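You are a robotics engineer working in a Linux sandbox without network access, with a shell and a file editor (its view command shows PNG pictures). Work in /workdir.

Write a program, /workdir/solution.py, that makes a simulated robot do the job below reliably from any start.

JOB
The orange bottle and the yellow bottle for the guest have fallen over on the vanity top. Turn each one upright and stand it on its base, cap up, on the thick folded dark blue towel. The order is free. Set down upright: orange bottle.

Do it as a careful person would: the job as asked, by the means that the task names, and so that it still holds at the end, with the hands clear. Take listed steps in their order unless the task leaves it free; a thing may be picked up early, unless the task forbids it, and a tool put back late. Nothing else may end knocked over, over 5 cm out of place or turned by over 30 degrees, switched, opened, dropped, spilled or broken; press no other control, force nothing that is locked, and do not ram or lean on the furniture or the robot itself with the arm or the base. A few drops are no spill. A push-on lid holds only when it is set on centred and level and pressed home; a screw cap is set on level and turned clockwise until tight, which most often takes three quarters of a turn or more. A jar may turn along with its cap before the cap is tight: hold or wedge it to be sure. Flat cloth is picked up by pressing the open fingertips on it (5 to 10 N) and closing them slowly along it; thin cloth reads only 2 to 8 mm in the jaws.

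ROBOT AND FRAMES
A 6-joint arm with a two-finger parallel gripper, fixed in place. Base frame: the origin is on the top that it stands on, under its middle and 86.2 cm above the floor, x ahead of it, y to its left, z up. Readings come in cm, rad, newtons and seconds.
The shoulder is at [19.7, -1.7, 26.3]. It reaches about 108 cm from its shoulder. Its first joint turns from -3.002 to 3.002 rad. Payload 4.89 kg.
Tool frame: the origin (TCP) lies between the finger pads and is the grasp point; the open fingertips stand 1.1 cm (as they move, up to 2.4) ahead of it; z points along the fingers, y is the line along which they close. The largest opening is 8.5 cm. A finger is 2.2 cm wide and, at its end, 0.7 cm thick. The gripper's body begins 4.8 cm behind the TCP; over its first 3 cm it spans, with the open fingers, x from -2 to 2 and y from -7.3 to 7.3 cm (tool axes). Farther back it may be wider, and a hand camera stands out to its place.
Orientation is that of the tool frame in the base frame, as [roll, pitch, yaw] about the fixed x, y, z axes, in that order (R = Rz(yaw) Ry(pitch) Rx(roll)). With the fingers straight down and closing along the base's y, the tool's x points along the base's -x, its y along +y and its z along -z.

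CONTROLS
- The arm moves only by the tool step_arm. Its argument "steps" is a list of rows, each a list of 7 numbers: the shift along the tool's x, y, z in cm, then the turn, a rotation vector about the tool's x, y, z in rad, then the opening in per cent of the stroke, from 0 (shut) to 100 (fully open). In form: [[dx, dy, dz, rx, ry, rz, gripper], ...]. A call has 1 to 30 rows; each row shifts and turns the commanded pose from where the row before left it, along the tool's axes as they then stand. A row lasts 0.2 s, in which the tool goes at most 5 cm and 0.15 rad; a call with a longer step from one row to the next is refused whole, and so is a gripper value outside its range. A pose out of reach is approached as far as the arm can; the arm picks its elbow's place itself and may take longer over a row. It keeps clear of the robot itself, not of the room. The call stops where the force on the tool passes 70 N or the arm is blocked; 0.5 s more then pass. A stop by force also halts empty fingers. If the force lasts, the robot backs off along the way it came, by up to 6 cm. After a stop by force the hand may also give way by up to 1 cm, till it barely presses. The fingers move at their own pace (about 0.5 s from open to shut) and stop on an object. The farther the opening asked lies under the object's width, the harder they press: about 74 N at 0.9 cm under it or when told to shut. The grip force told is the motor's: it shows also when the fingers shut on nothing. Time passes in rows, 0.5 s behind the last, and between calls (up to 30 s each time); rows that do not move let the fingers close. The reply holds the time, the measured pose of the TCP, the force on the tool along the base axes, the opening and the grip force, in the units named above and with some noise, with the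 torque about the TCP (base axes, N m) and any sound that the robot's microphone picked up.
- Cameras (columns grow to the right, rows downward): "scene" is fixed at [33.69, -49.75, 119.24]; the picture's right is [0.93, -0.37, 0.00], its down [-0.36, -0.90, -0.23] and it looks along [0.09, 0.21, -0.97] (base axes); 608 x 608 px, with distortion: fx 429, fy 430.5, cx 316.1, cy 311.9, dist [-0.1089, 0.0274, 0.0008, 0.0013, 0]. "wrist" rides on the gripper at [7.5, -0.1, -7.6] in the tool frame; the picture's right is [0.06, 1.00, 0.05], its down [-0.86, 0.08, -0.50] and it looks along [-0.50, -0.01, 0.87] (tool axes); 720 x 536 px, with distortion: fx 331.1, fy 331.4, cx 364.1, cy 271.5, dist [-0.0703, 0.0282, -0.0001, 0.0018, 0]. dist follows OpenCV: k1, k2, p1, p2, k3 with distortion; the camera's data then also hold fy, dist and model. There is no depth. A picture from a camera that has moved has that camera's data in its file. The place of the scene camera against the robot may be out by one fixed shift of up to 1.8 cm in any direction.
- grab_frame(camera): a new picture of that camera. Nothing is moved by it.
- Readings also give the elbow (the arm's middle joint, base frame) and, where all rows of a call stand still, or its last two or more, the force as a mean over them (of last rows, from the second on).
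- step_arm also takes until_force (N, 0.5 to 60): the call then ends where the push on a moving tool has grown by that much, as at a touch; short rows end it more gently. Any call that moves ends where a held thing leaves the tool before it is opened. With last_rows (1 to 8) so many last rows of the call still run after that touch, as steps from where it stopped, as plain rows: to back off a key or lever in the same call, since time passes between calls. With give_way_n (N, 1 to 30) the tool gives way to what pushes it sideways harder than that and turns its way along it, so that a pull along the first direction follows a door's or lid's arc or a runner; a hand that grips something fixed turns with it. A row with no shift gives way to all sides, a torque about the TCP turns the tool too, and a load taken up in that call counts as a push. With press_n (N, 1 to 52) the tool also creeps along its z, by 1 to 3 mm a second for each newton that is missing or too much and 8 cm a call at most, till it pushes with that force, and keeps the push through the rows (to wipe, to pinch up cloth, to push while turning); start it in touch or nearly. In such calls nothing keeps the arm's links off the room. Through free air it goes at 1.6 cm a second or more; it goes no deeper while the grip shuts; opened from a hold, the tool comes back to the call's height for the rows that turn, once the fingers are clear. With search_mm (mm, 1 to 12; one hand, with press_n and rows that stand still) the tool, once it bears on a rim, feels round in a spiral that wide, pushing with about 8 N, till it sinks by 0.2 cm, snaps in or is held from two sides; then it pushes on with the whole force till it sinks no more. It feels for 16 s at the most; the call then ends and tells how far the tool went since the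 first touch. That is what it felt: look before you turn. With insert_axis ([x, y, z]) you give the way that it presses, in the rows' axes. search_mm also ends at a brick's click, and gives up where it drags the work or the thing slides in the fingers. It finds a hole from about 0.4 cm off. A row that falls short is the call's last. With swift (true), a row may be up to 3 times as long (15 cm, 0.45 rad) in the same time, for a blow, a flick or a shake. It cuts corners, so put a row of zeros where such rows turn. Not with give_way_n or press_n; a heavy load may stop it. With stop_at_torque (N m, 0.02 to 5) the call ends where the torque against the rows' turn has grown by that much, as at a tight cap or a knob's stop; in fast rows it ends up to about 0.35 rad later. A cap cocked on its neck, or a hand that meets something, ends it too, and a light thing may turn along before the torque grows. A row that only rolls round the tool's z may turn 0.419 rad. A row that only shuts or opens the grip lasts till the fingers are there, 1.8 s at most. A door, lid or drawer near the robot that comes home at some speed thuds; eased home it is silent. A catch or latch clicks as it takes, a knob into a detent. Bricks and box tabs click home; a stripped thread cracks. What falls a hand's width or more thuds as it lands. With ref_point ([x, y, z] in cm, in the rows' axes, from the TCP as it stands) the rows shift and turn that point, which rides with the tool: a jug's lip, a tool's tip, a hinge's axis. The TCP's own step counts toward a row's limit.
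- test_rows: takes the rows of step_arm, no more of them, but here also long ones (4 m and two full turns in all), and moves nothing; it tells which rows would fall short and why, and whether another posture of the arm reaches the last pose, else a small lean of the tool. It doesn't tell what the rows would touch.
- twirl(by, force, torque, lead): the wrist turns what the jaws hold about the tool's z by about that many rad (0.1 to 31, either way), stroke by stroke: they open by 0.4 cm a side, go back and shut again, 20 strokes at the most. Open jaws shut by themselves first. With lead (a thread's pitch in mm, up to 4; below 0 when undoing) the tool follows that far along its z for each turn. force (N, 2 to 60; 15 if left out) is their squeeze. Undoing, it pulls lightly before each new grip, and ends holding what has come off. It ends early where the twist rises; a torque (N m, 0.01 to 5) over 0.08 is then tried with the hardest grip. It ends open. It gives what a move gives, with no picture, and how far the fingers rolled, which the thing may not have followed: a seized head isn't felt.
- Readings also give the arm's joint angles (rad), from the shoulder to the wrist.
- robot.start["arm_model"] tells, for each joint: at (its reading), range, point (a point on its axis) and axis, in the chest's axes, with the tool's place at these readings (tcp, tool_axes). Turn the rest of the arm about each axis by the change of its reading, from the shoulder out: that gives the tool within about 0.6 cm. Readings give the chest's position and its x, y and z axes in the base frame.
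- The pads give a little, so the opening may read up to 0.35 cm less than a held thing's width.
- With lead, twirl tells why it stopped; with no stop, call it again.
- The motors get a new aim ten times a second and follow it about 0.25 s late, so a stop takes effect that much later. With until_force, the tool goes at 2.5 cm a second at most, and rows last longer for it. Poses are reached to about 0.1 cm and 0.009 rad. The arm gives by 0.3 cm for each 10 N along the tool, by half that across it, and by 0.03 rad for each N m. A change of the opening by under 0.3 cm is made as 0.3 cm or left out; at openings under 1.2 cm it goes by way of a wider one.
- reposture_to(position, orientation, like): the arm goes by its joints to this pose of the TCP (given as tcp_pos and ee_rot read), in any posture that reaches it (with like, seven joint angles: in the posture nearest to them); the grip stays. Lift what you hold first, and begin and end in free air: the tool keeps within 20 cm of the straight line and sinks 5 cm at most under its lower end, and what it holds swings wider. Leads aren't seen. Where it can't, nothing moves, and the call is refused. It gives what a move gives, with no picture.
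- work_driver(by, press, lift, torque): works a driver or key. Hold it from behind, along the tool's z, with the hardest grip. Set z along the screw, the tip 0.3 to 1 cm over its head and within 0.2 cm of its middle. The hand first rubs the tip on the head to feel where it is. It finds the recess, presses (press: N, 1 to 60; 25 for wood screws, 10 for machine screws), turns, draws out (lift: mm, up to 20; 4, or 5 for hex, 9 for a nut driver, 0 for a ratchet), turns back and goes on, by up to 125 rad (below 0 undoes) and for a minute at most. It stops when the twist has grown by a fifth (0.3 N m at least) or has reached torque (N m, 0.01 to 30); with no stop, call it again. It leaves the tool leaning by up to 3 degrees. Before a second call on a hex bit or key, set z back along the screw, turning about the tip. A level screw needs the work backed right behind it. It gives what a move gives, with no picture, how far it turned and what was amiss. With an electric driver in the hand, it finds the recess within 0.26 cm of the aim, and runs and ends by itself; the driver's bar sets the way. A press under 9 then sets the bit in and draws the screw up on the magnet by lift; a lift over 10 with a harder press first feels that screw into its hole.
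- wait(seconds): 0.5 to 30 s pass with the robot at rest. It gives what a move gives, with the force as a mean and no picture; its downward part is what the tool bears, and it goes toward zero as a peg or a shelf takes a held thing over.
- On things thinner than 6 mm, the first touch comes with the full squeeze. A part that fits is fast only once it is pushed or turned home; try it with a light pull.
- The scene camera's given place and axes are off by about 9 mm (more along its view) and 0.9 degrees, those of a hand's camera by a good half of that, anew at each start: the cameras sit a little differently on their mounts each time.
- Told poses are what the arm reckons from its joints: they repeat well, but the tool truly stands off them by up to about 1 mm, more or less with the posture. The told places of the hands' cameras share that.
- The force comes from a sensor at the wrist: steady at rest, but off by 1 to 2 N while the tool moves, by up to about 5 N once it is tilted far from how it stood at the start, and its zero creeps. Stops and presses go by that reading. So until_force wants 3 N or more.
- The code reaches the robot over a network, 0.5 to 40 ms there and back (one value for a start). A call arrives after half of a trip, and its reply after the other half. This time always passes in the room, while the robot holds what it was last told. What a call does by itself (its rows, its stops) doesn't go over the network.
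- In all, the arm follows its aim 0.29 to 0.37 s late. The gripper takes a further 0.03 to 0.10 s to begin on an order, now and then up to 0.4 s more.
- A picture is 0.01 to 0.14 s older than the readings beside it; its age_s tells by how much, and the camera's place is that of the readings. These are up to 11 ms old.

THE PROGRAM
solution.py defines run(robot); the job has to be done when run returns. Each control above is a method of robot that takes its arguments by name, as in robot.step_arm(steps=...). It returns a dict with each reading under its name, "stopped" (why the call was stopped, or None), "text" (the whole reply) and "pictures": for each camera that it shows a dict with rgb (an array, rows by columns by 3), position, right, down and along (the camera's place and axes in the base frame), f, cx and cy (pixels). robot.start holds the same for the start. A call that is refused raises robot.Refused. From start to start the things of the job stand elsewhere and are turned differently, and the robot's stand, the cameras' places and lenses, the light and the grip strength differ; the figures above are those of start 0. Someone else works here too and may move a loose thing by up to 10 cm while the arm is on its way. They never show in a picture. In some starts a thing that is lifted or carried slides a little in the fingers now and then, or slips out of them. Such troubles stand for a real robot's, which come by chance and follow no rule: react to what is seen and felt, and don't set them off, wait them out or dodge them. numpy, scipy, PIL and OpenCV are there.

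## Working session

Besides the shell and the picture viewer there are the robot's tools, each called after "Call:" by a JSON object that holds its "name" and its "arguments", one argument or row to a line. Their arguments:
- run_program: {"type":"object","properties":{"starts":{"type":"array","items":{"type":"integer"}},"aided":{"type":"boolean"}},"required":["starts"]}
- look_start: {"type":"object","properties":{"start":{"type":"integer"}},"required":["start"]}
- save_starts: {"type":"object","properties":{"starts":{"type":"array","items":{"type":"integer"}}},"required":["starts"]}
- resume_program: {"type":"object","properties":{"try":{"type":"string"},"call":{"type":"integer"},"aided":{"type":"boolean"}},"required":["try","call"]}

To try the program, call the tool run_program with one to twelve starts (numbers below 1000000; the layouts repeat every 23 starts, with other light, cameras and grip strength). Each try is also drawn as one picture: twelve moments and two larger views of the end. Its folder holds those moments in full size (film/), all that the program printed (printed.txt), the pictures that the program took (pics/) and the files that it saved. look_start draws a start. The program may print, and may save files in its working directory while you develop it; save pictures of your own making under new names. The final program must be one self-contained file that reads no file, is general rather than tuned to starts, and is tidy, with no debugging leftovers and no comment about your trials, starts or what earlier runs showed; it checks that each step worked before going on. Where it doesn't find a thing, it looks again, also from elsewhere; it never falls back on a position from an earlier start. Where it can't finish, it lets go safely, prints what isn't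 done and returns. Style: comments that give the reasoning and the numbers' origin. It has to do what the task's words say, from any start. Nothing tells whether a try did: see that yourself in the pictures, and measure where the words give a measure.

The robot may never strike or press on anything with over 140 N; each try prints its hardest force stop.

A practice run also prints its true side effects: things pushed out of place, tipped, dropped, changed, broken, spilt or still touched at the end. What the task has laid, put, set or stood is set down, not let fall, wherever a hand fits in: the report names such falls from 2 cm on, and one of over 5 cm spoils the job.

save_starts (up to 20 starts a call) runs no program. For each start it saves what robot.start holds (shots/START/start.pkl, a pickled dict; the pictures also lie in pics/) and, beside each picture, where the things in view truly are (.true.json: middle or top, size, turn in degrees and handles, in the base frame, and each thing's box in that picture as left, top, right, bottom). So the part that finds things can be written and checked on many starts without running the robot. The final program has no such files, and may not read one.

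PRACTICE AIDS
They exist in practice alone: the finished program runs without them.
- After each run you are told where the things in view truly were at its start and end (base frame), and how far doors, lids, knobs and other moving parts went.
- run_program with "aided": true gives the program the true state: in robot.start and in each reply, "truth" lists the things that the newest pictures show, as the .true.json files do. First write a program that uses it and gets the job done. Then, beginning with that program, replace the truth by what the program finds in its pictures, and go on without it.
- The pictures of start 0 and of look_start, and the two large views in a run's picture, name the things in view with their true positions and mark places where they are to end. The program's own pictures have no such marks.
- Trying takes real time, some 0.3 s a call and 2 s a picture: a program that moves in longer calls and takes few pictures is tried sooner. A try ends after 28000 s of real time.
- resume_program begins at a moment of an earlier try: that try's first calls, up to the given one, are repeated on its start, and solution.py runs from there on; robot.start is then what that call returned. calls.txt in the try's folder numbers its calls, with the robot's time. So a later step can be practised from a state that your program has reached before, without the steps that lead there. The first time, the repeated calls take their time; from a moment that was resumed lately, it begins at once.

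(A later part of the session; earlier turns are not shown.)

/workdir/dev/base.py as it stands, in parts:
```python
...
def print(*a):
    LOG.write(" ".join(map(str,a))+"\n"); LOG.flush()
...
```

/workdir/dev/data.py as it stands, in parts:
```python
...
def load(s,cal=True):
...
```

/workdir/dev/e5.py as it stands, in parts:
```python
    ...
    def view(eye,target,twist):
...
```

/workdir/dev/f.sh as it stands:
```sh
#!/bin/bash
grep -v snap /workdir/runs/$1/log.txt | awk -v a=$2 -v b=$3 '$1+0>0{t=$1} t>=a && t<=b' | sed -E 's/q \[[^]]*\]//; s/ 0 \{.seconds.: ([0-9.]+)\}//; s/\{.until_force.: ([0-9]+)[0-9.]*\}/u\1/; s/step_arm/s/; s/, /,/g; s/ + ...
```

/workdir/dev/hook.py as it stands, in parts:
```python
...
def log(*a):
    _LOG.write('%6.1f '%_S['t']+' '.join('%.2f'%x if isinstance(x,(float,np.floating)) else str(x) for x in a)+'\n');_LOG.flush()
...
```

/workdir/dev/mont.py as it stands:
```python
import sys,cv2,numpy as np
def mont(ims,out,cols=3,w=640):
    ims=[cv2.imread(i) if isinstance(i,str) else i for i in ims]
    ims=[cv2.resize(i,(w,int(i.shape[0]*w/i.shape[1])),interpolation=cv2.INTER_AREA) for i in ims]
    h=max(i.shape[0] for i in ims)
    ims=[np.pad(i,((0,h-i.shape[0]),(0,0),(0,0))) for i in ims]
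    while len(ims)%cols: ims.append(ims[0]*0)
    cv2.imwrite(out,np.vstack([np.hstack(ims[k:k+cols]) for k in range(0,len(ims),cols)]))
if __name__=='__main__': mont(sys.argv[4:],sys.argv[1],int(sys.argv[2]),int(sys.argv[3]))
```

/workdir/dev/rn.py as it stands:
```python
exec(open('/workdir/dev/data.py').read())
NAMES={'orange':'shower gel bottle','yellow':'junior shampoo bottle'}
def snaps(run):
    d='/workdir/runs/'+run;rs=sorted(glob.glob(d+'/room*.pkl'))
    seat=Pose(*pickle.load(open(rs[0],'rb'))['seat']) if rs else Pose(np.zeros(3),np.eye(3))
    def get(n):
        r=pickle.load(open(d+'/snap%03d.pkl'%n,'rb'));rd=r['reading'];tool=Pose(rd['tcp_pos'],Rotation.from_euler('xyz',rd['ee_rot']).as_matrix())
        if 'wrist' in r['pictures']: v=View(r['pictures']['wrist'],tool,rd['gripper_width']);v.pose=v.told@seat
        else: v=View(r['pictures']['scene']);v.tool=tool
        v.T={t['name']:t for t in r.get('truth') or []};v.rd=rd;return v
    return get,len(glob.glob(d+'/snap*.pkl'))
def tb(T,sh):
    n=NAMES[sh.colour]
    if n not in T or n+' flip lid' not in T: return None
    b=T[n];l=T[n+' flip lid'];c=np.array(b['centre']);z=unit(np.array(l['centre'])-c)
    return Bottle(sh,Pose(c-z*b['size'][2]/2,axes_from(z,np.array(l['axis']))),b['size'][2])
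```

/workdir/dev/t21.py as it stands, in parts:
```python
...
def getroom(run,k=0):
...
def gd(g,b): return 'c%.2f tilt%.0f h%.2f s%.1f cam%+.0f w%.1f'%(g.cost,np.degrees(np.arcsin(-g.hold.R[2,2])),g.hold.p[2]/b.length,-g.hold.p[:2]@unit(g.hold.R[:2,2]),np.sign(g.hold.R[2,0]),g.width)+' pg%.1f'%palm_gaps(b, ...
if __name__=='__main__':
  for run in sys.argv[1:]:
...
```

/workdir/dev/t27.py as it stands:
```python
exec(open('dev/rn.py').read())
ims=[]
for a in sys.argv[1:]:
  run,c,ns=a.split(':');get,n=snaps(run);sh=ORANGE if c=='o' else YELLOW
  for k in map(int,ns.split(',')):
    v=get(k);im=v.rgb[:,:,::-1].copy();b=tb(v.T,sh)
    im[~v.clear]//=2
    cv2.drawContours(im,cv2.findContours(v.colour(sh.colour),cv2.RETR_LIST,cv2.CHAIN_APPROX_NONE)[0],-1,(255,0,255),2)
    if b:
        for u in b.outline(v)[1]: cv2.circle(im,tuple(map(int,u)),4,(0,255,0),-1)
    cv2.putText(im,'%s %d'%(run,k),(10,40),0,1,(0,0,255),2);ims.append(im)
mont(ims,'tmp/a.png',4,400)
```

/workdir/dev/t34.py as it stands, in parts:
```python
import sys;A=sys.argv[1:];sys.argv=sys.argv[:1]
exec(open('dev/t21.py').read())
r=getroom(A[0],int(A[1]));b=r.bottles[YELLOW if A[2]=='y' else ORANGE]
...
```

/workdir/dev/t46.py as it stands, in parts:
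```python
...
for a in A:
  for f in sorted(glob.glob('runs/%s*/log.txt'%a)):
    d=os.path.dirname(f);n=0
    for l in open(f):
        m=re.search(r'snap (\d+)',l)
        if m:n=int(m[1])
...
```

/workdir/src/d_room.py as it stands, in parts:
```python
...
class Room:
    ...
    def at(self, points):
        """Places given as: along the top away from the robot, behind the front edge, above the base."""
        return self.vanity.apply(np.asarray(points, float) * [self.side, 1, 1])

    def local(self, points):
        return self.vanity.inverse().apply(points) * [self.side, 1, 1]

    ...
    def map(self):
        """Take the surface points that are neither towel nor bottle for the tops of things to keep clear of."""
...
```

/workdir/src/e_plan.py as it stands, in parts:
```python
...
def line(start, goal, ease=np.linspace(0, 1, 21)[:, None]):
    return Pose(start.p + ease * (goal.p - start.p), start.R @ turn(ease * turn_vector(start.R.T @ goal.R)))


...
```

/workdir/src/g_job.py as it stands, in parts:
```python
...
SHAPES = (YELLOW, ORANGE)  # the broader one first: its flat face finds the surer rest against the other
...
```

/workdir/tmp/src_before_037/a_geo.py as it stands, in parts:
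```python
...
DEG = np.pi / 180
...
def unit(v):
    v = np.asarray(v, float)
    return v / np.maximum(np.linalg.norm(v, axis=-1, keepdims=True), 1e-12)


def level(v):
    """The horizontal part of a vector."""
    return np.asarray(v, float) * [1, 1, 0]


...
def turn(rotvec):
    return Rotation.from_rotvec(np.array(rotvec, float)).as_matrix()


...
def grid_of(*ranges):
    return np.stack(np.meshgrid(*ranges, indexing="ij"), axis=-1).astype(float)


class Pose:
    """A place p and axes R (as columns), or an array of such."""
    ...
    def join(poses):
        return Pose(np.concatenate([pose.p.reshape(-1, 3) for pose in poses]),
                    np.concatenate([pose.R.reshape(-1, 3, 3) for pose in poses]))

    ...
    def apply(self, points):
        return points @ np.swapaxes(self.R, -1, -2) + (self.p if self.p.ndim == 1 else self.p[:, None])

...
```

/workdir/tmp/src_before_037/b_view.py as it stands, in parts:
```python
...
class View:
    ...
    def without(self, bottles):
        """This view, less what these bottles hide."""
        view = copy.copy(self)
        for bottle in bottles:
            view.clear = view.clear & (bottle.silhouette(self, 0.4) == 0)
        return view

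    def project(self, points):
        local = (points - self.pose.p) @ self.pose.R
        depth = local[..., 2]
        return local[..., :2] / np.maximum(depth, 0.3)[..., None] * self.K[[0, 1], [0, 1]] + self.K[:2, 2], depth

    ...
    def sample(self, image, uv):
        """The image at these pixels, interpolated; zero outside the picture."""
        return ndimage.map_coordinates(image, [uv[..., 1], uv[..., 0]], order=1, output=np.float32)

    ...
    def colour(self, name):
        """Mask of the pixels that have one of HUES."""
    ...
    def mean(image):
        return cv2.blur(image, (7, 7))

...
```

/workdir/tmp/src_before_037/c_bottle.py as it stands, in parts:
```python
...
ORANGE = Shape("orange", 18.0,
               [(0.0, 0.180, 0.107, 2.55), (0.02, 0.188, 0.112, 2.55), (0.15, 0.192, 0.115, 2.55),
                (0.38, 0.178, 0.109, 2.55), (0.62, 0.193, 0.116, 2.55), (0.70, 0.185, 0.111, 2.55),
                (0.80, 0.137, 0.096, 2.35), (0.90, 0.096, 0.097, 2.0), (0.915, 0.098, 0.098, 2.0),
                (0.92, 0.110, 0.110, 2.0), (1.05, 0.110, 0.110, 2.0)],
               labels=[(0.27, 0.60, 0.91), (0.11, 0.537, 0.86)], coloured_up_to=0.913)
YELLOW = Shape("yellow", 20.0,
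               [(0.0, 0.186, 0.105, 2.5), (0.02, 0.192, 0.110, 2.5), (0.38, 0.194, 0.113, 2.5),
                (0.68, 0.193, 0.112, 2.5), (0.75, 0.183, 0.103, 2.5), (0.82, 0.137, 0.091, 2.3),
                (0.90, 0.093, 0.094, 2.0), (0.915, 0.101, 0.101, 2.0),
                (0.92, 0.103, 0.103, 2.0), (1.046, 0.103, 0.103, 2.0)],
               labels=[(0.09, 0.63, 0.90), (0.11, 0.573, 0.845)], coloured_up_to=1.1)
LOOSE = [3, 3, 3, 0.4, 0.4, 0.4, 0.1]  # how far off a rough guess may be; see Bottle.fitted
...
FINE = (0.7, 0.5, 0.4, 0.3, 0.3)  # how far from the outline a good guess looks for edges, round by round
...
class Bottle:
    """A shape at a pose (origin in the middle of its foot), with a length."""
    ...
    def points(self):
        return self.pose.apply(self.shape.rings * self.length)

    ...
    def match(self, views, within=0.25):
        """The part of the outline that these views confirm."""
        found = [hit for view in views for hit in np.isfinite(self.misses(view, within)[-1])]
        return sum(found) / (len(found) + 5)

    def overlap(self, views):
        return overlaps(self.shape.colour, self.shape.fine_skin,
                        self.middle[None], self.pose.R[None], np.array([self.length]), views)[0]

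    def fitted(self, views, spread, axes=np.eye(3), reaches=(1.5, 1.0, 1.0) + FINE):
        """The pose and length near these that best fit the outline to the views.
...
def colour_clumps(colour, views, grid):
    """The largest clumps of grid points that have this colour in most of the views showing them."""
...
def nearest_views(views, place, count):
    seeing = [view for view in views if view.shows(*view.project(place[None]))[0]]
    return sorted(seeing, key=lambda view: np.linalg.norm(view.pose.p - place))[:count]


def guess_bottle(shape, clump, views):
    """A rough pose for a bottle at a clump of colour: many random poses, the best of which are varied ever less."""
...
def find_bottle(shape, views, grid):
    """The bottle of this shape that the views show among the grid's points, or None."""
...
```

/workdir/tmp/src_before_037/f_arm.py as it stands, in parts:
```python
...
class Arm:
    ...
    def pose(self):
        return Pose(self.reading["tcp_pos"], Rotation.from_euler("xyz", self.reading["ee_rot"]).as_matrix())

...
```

View /workdir/tmp/a.png

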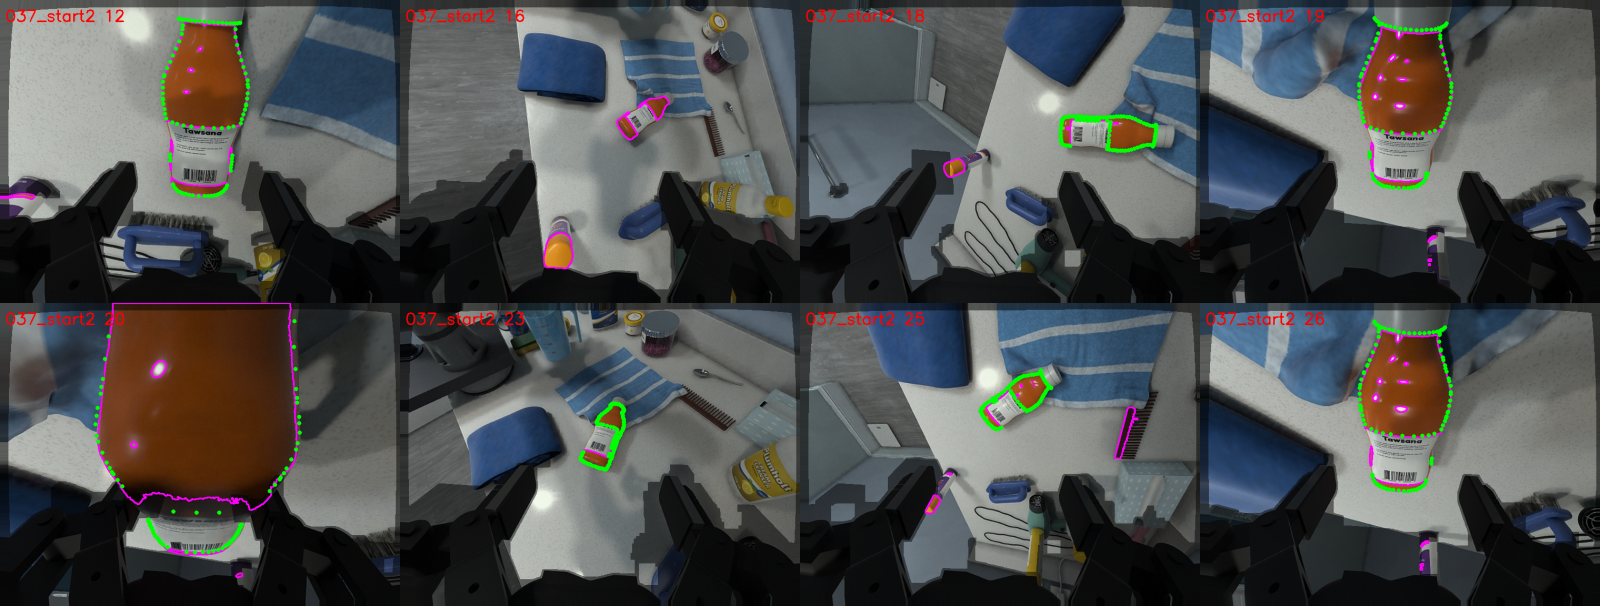

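```bash
cd /workdir && dev/f.sh 037_start20 196 245 170 | grep -v wait; dev/f.sh 037_start20 245 400 170 | grep -v '#' | uniq | head -24; grep -n "snap" runs/037_start20/log.txt | awk '$2>196 && $2<245' | tr -s ' ' | tr '\n' ';'
```

```text
 196.0 look_round table -0.11 towel (26.9,-20.1,5.4)(23.0,16.0) [26.9,-20.2,2.1] 
 y(27,-18,12) lean 7.3 L 18.8 | err(0.0,0.0,0.3) ax(0.2,-0.0) yaw0 true(1.1,7.2) L 19.0 
 o(61,-40,9) lean 0.6 L 16.8 | err(0.4,0.1,0.3) truetilt 0
 196.0 stand_first (8s) DONE
 196.0 test None | every row is in reach
 196.0 choose cost 0.06 tilt10.0 h0.670 s-0.80 cam+1 w 3.81 uv [-3.53 0.08] yaw -167.59
 201.9 #124 s 15 [57.31,-46.21,12.87] F [0.8,-0.9,1.4] w 8.51 0.10 s0 j7 
 202.9 confirm o(61,-40,9) lean 0.6 L 16.9 | err(0.3,0.1,0.2) ax(0.5,-0.3) yaw2 true(0.0,0.0) L 17.2
 207.1 #127 s 17 u7 [61.72,-39.71,11.42] F [0.9,-0.3,1.5] w 8.51 0.00 s0 j7 
 209.8 #129 s 3 [61.72,-39.71,11.42] F [0.69,-0.1,1.93] w 4.00 37.20 s0 j7 
 209.8 close_on tilt9.5 h0.666 s-0.81 cam+1 o(61,-40,9) lean 0.4 L 16.9 | err(0.3,0.1,0.2) ax(-0.2,-1.3) yaw2 true(0.2,0.9) L 17.2
 213.1 #131 s 7 [61.64,-39.81,15.48] F [1.1,-1.0,3.3] w 3.71 34.50 s0 j7 
 214.1 check_hold in_hand slip(5.0,-1.5,0.0) tilt9.5 h0.963 s0.69 cam+1 o(62,-39,8) lean 0.3 L 16.9 | err(-0.3,0.0,-0.8) ax(0.4,-0.8) yaw1 true(-0.4,0.5) L 17.2
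 216.3 #134 s 4 u15 [61.37,-39.89,18.64] F [1.0,-0.3,-2.2] w 3.71 36.90 s0 j7 
 218.0 #135 s 24 [55.82,-40.49,28.73] F [0.7,-0.4,1.3] w 0.00 28.80 s0 j7 stopped in row 6: the held thing left the tool; the commanded pose is now the measured one
 219.0 !! stand_second Trouble('the orange bottle has slipped out of the fingers')
 220.7 #137 s 3 [55.82,-40.49,28.73] F [1.35,-0.18,1.14] w 8.51 0.10 s0 j7 
 224.6 #138 s 9 u15 [51.32,-47.0,30.12] F [0.8,-0.4,1.2] w 8.51 0.00 s0 j7 
 228.3 #139 s 15 [42.93,-49.4,38.96] F [1.0,0.0,0.0] w 8.51 0.00 s0 j7 
 231.7 #142 s 8 [56.09,-49.26,40.92] F [0.4,0.6,0.1] w 8.51 0.10 s0 j7 
 234.8 #145 s 7 [64.16,-39.54,41.06] F [-0.7,0.0,0.3] w 8.51 0.00 s0 j7 
 238.2 #148 s 8 [61.02,-26.76,40.55] F [-1.4,0.5,0.1] w 8.51 0.10 s0 j7 
 239.2 look_round (3s) table -0.11 towel (26.9,-20.1,5.4)(23.0,16.0) [26.9,-20.2,2.1] 
 y(27,-18,12) lean 7.3 L 18.8 | err(0.0,0.0,0.3) ax(0.2,-0.0) yaw0 true(1.1,7.2) L 19.0 
 None
 239.2 recover (3s) DONE
 244.6 #151 s 9 [70.43,-50.03,47.89] F [-0.7,-0.5,0.5] w 8.51 0.10 s0 j7 
 276.2 survey (7s) table -0.10 towel (26.7,-20.3,5.4)(21.5,16.0) [26.9,-20.2,2.1] 
 y(27,-18,12) lean 7.1 L 18.8 | err(0.0,0.1,0.2) ax(-0.0,-0.2) yaw0 true(1.1,7.2) L 19.0 
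 None
 315.8 survey (8s) table -0.11 towel (26.9,-20.1,5.4)(22.0,16.0) [26.9,-20.2,2.1] 
 y(27,-18,12) lean 6.7 L 18.9 | err(0.1,0.1,0.1) ax(-0.4,-0.6) yaw-1 true(1.2,7.2) L 19.0 
 o(74,-72,9) lean 134.8 L 16.0 | err(26.7,-0.3,23.7) ax(-36.2,-21.8) yaw2 true(-1.9,-7.4) L 17.2
 315.8 !! choose NoWay('no way was found to move the orange bottle')
 315.8 !! stand_on_top NoWay('no way was found to move the orange bottle')
 336.5 look_round table -0.11 towel (26.9,-20.1,5.4)(22.0,16.0) [26.9,-20.2,2.1] 
 y(27,-18,12) lean 6.7 L 18.9 | err(0.1,0.1,0.1) truetilt 7 
 o(74,-72,9) lean 136.2 L 15.7 | err(27.3,2.0,22.6) ax(-31.9,-26.9) yaw6 true(-2.7,-7.2) L 17.2
 336.5 recover DONE
 336.5 !! choose NoWay('no way was found to move the orange bottle')
 336.5 !! stand_on_top NoWay('no way was found to move the orange bottle')
 349.3 look_round table -0.11 towel (26.9,-20.1,5.4)(22.0,16.0) [26.9,-20.2,2.1] 
 y(27,-18,12) lean 6.7 L 18.9 | err(0.1,0.1,0.1) truetilt 7 
 o(74,-72,9) lean 135.4 L 15.5 | err(27.0,3.4,22.7) ax(-30.9,-28.7) yaw8 true(-3.2,-7.0) L 17.2
 349.3 recover DONE
 349.3 !! choose NoWay('no way was found to move the orange bottle')
 349.3 !! stand_on_top NoWay('no way was found to move the orange bottle')
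 362.1 look_round table -0.11 towel (26.9,-20.1,5.4)(22.0,16.0) [26.9,-20.2,2.1] 
 y(27,-18,12) lean 6.7 L 18.9 | err(0.1,0.1,0.1) truetilt 7 
 o(74,-72,10) lean 134.6 L 15.4 | err(26.8,2.9,22.9) ax(-31.6,-28.7) yaw7 true(-3.1,-7.0) L 17.2
 362.1 recover DONE
149: 202.9 snap 30 wrist;154: 209.8 snap 31 wrist;158: 214.1 snap 32 wrist;168: 229.3 snap 33 wrist;171: 232.7 snap 34 wrist;174: 235.8 snap 35 wrist;177: 239.2 snap 36 wrist;
```

```bash
cd /workdir && grep -n "snap" runs/037_start2/log.txt | awk '$2>425 && $2<475' | tr -s ' ' | tr '\n' ';'; python dev/t27.py 037_start20:o:31,32,33,34,35,36 037_start2:o:68,69
```

```text
307: 449.2 snap 60 wrist;311: 456.8 snap 61 wrist;317: 466.8 snap 62 wrist;320: 470.4 snap 63 wrist;323: 474.4 snap 64 wrist;
```

View /workdir/tmp/a.png

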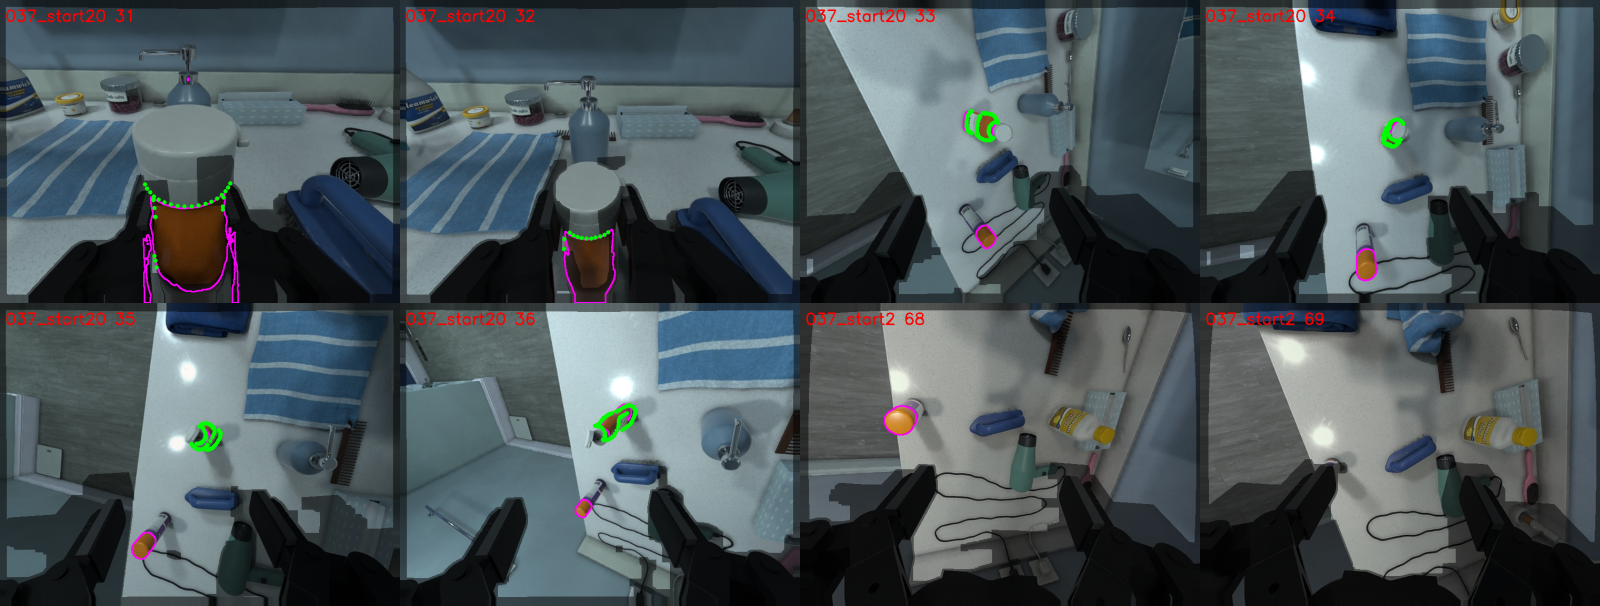

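```bash
cd /workdir
cat > dev/t47.py <<'EOF'
import sys,re
for d in sys.argv[1:]:
    L=open('runs/%s/log.txt'%d).read().split('\n')
    e=max(i for i,l in enumerate(L) if re.search('stand_second.*DONE',l))
    ih=[i for i in range(e) if 'in_hand' in L[i]][-2]
    out=[];t0=None
    for l in L[ih:e]:
        m=re.match(r'\s*(\S+)\s+#\d+ (\w)\w+ .*?\[(.*?)\] F \[(.*?)\] w (\S+).*? s(\d+) j(\d+)',l)
        if m:
            t0=t0 or float(m[1])
            out.append('%d%s:F%.0f,w%.1f,%s/%s'%(float(m[1])-t0,m[2],float(m[4].split(',')[2]),float(m[5]),m[7],m[6]))
            if float(m[5])>8.4: break
    print(d,' '.join(out))
EOF
python dev/t47.py 033_start11 034_start8 034_start11 037_start18 037_start2
```

```text
033_start11 0s:F-3,w4.6,8/0 1w:F-3,w4.6,8/0 2w:F-3,w4.6,8/0 8s:F6,w4.6,11/1 9w:F6,w4.6,11/1 10s:F4,w4.6,11/1 11w:F4,w4.6,11/1 12s:F3,w4.6,11/1 13w:F3,w4.6,11/1 15s:F2,w5.0,14/3 16s:F3,w5.0,11/2 19w:F3,w5.0,11/2 20s:F2,w5.6,11/2 23w:F2,w5.6,11/2 24s:F2,w7.6,11/2 25w:F2,w7.6,11/2 28s:F2,w7.6,11/2 29s:F2,w8.5,11/2
034_start8 0w:F-5,w4.2,7/0 6s:F4,w4.2,10/1 7w:F4,w4.2,10/1 8s:F-0,w4.2,9/0 9w:F-0,w4.2,9/0 11s:F-1,w4.7,9/2 12s:F-1,w4.7,9/4 16s:F-1,w4.7,9/4 18w:F-1,w4.7,9/4 20s:F-1,w5.0,9/4 23s:F-1,w5.0,9/4 25w:F-1,w5.0,9/4 26s:F-1,w5.3,9/4 28w:F-1,w5.3,9/4 29s:F-1,w6.3,9/4 34s:F-1,w6.3,9/4 36w:F-1,w6.3,9/4 37s:F-1,w7.2,9/4 40s:F-1,w7.2,9/4 41s:F-1,w8.5,9/4
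034_start11 0w:F-4,w4.6,8/0 6s:F6,w4.6,9/0 7w:F5,w4.6,8/0 8s:F4,w4.6,9/0 9w:F4,w4.6,9/0 10s:F1,w4.6,8/0 11w:F1,w4.6,8/0 12s:F2,w4.6,8/0 13w:F2,w4.6,8/0 15s:F2,w5.0,11/3 17s:F4,w5.0,8/2 19s:F2,w5.0,8/2 21w:F2,w5.0,8/2 22s:F2,w5.4,8/2 24s:F2,w5.4,8/2 26w:F2,w5.4,8/2 28s:F2,w5.7,8/2 30w:F2,w5.7,8/2 31s:F2,w6.7,8/2 35s:F2,w6.7,8/2 37w:F2,w6.7,8/2 39s:F2,w7.6,8/2 42s:F2,w7.6,8/2 43s:F2,w8.5,8/2
037_start18 0w:F-3,w4.2,5/1 6s:F6,w4.2,9/1 7w:F6,w4.2,9/1 8s:F3,w4.2,9/1 9w:F3,w4.2,9/1 10s:F2,w4.2,9/1 11w:F1,w4.2,9/1 13s:F1,w4.6,9/2 15s:F1,w4.6,5/4 17s:F1,w4.6,6/3 19w:F1,w4.6,6/3 21s:F1,w4.9,6/3 23s:F0,w4.9,6/3 25w:F0,w4.9,6/3 26s:F0,w5.3,6/3 28w:F0,w5.3,6/3 30s:F0,w6.3,6/3 34s:F1,w6.3,6/3 36w:F1,w6.3,6/3 37s:F1,w7.2,6/3 40s:F0,w7.2,6/3 42s:F0,w8.5,6/3
037_start2 0w:F-3,w4.3,7/3 5s:F4,w4.3,5/3 6w:F4,w4.3,5/3 8s:F1,w4.3,5/3 9w:F1,w4.3,5/3 10s:F-1,w4.3,5/3 11w:F-1,w4.3,5/3 12s:F-1,w4.9,8/4 17s:F3,w4.9,9/6 24s:F9,w4.9,10/8 27s:F10,w4.9,9/8 29w:F10,w4.9,9/8 32s:F5,w5.3,9/8 38s:F12,w5.3,9/9 40s:F13,w5.3,9/9 43w:F13,w5.3,9/9 45s:F5,w5.6,9/8 47w:F5,w5.6,9/8 48s:F5,w6.6,9/8 52s:F0,w6.6,9/9 54w:F-0,w6.6,9/9 56s:F-0,w7.5,9/9 59s:F-1,w7.5,9/9 60s:F-1,w8.5,9/9
```

```bash
cd /workdir && python dev/t27.py 037_start2:o:29,33,35,36,38,39,41,49
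```

```text
(no output)
```

View /workdir/tmp/a.png

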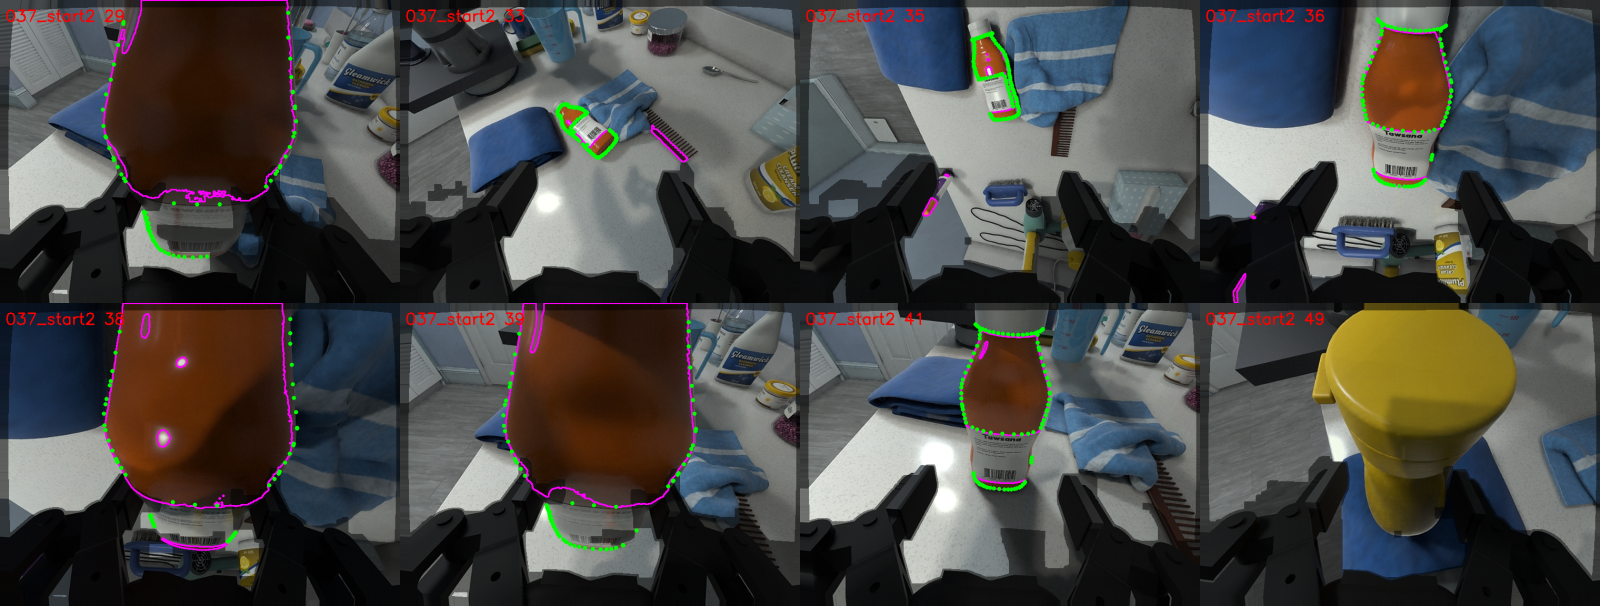

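```bash
cd /workdir && cat dev/data.py | head -20; cat > dev/t48.py <<'EOF'
# find_bottle on all saved look_rounds / surveys: misses and false hits.  args: run prefixes [o|y] 
import sys,re,os;A=sys.argv[1:];sys.argv=sys.argv[:1]
os.environ['OMP_NUM_THREADS']=os.environ['OPENBLAS_NUM_THREADS']='1'
exec(open('dev/t21.py').read());cv2.setNumThreads(1)
from multiprocessing import Pool
def looks(run):
    n=0;k=0;o=[]
    for l in open('runs/%s/log.txt'%run):
        m=re.search(r'snap (\d+)',l)
        if m:n=int(m[1])
        m=re.match(r'\s*\S+ (look_round|survey) ',l)
        if m: o.append((run,k,n,4 if m[1][0]=='l' else 10));k+=1
    return o
def setup(c):
    run,k,n,cnt=c;r=getroom(run,k);get,_=snaps(run);V=[get(i) for i in range(n-cnt+1,n+1)];T={}
    for v in V:T.update(v.T)
    return r,V,T
def gridfor(r,c,cnt):
    x,y,_=r.local(c);al,ac=((x-26,x+26),(max(y-26,-6),min(y+26,55))) if cnt==4 else ((-8,122),(-6,55))
    return r.at(grid_of(np.arange(*al,1.5),np.arange(*ac,1.5),r.table+np.arange(1,32,1.5)))
def one(c):
    r,V,T=setup(c);o=[]
    for sh in SH:
        t=T.get(NAMES[sh.colour])
        if not t or t['centre'][2]<-3: continue
        cen=np.array(t['centre'])
        if c[3]==4 and np.linalg.norm(level(np.mean([v.pose.p for v in V],0)-cen))>22: continue
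        b=find_bottle(sh,V,gridfor(r,cen,c[3]));tr=tb(T,sh);near=nearest_views(V,cen,4)
        err=np.linalg.norm(b.middle-cen) if b else None
        o.append((c,sh.colour[0],t['tilt'],err,b and (b.match(near),b.overlap(near),b.lean/DEG),tr and (tr.match(near),tr.overlap(near))))
    return o
SH=[s for s in SHAPES if s.colour[0] in A] or SHAPES
if __name__=='__main__' and A:
    C=[c for a in A if len(a)>1 for f in sorted(glob.glob('runs/%s*/log.txt'%a)) for c in looks(f.split('/')[1])]
    if 'bad' in A: C=pickle.load(open('tmp/badlooks.pkl','rb'))
    R=[x for o in Pool(2).map(one,C,1) for x in o];bad=[x for x in R if x[3] is None or x[3]>1]
    if 'bad' not in A: pickle.dump(sorted({x[0] for x in bad}),open('tmp/badlooks.pkl','wb'))
    f=lambda v:v and ' '.join('%.2f'%x for x in v)
    for x in bad: print(x[0][0][1:].replace('_start','/'),*x[0][1:],x[1],'tilt',x[2],'err',x[3] and round(x[3],1),f(x[4]),'| true',f(x[5]))
    print(len(bad),'of',len(R))
EOF
time python dev/t48.py 034 036 037 o
```

```text
import glob,pickle,sys,time
for f in sorted(glob.glob('/workdir/src/[a-e]_*.py')): exec(compile(open(f).read(),f,'exec'))
sys.path.insert(0,'/workdir/dev')
from mont import mont
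np.set_printoptions(precision=2,suppress=True,linewidth=170)
STARTS=[0,6,8,9,15,17,21,1]
def load(s,cal=True):
    d=f'/workdir/runs/009_start{s}'
    st=pickle.load(open(d+'/start.pkl','rb'))
    c=st['pictures']['wrist']; P=Pose(st['tcp_pos'],Rotation.from_euler('xyz',st['ee_rot']).as_matrix())
    mount=P.inverse()@View(c).pose
    W=[];S=[View(st['pictures']['scene'])];T={t['name']:t for t in st['truth']};ALL={}
    for f in sorted(glob.glob(d+'/snap*.pkl')):
        r=pickle.load(open(f,'rb'))
        for t in r['truth']: T[t['name']]=t; ALL[t['name'],round(t['centre'][0]/4),round(t['centre'][1]/4)]=t
        if 'wrist' in f:
            c=r['pictures']['wrist']; W.append(View(c,View(c).pose@mount.inverse(),8.5))
        else: S.append(View(r['pictures']['scene']))
    T['all']=list(ALL.values())
    if cal:Traceback (most recent call last):
  File "/workdir/dev/t48.py", line 32, in <module>
    SH=[s for s in SHAPES if s.colour[0] in A] or SHAPES
                   ^^^^^^
NameError: name 'SHAPES' is not defined

real	0m1.452s
user	0m1.255s
sys	0m0.117s
```

```bash
cd /workdir && sed -i 's/^SH=\[s for s in SHAPES/SHAPES=(YELLOW,ORANGE);SH=[s for s in SHAPES/' dev/t48.py && time python dev/t48.py 034 036 037 o
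```

```text
34/0 3 48 4 o tilt 4 err None None | true 0.60 10.01
34/1 3 50 4 o tilt 2 err None None | true 0.50 12.07
34/13 9 101 10 o tilt 4 err None None | true 0.37 -1.70
34/7 10 94 4 o tilt 0 err 22.3 0.46 11.62 131.73 | true 0.73 16.19
34/8 4 56 4 o tilt 4 err None None | true 0.53 18.40
36/6 2 45 4 o tilt 3 err None None | true 0.50 16.62
37/16 3 46 4 o tilt 2 err None None | true 0.50 13.12
37/19 1 29 4 o tilt 0 err None None | true 0.64 14.15
37/19 2 41 4 o tilt 4 err None None | true 0.39 11.00
37/2 5 65 4 o tilt 9 err None None | true 0.44 5.63
37/2 6 75 10 o tilt 9 err None None | true 0.35 -3.27
37/2 7 85 10 o tilt 9 err None None | true 0.43 5.35
37/2 8 95 10 o tilt 9 err None None | true 0.45 -1.47
37/20 2 36 4 o tilt 0 err None None | true 0.41 5.66
37/20 3 46 10 o tilt 0 err None None | true 0.35 -0.31
37/20 4 56 10 o tilt 0 err 35.7 0.59 18.13 134.81 | true 0.26 -4.42
37/20 5 60 4 o tilt 0 err None None | true 0.00 nan
37/20 6 64 4 o tilt 0 err None None | true 0.00 nan
37/20 7 68 4 o tilt 0 err None None | true 0.00 nan
37/21 3 51 10 o tilt 5 err None None | true 0.57 8.14
37/21 4 61 10 o tilt 5 err None None | true 0.54 7.30
37/22 2 41 4 o tilt 2 err None None | true 0.47 15.86
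22 of 111/workdir/src/c_bottle.py:262: RuntimeWarning: invalid value encountered in divide
  return total / len(views)

real	2m11.753s
user	4m11.734s
sys	0m3.753s
```

```bash
cd /workdir && cat > dev/t49.py <<'EOF'
# all candidates of find_bottle with features
import sys;B=sys.argv[1:];sys.argv=sys.argv[:1]
exec(open('dev/t48.py').read())
def expected(b,views):
    places,areas=b.shape.fine_skin;P=b.pose.apply(places*b.length);Ar=areas@b.pose.R.T*b.length**2
    return np.mean([(v.sample(v.clear.view(np.uint8),v.project(P)[0])*np.maximum((Ar*unit(v.pose.p-P)).sum(1),0)).sum() for v in views])
def cands(shape,views,grid):
    out=[]
    for clump in colour_clumps(shape.colour, views, grid):
        near = nearest_views(views, clump.mean(0), 4)
        if len(near) < 2: continue
        middle, axes, length, o0 = guess_bottle(shape, clump, near)
        if o0<3: continue
        fits = []
        for flip, roll in itertools.product((0, np.pi), np.arange(6) * np.pi / 3):
            R = axes @ turn([flip, 0, 0]) @ turn([0, 0, roll])
            fits.append(Bottle(shape, Pose(middle - 0.5 * length * R[:, 2], R), length))
        for keep, reaches in ((4, (2.0, 1.5, 1.0, 0.7)), (1, (1.5, 1.0, 1.0) + FINE)):
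            fits = [fit.fitted(near, LOOSE, reaches=reaches) for fit in fits]
            fits = sorted(fits, key=lambda fit: -fit.overlap(near) * fit.match(near))[:keep]
        b=fits[0];out.append(dict(p=b.pose.p,R=b.pose.R,mid=b.middle,L=b.length,o0=o0,m=b.match(near),o=b.overlap(near),e=expected(b,near),lean=b.lean/DEG,low=b.points()[...,2].min(),n=len(near),cl=clump.mean(0)))
    return out
def one(c):
    r,V,T=setup(c);o=[]
    for sh in SHAPES:
        t=T.get(NAMES[sh.colour]);cen=np.array(t['centre']) if t else np.full(3,999.)
        mid=np.mean([v.pose.p for v in V],0)
        W=V
        ot=r.bottles.get(ORANGE if sh is YELLOW else YELLOW)
        if ot:
            W=[v.without([ot]) for v in V]
            for v,w in zip(V,W): w.clear=w.clear|(v.clear&(v.colour(sh.colour)>0))
        for d in cands(sh,W,gridfor(r,mid,c[3])): o.append(dict(d,c=c,col=sh.colour[0],err=np.linalg.norm(d['mid']-cen),cerr=np.linalg.norm(d['cl']-cen),tilt=t and t['tilt'],TL=t and t['size'][2],table=r.table))
    return o
C=[c for a in B for f in sorted(glob.glob('runs/%s*/log.txt'%a)) for c in looks(f.split('/')[1])]
pickle.dump([x for o in Pool(2).map(one,C,1) for x in o],open('tmp/cands.pkl','wb'))
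EOF
time python dev/t49.py 034 036 037
```

```text
real	5m34.405s
user	10m47.068s
sys	0m6.758s
```

```bash
cd /workdir && cat > dev/t50.py <<'EOF'
import pickle,numpy as np,cv2
D=pickle.load(open('tmp/cands.pkl','rb'));ims=[]
for col in 'oy':
  row=[]
  for fx,fy,xr,yr,name in ((lambda d:d['m'],lambda d:d['o'],(0,1),(0,60),'match/overlap'),(lambda d:d['m'],lambda d:d['o']/d['e'],(0,1),(0,1),'match/ratio'),(lambda d:d['lean'],lambda d:d['m']*d['o']/d['e'],(0,180),(0,1),'lean/m*ratio')):
    im=np.full((400,440,3),255,np.uint8)
    for k in range(11): cv2.line(im,(20+40*k,0),(20+40*k,400),(225,)*3);cv2.line(im,(0,380-36*k),(440,380-36*k),(225,)*3)
    for d in D:
        if d['col']!=col or not .78<d['L']/(18 if col=='o' else 20)<1.22: continue
        c=((0,160,0) if d['tilt']<30 else (200,120,0)) if d['err']<1 else (0,0,255) if d['err']>9 else (255,0,255)
        x,y=fx(d),fy(d)
        if np.isfinite(x+y): cv2.circle(im,(int(20+400*(x-xr[0])/(xr[1]-xr[0])),int(np.clip(380-360*(y-yr[0])/(yr[1]-yr[0]),2,398))),2,c,-1)
    cv2.putText(im,col+' '+name,(25,14),0,.5,0);row.append(im)
  ims.append(np.hstack(row))
cv2.imwrite('tmp/a.png',np.vstack(ims))
EOF
python dev/t50.py
```

```text
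(no output)
```

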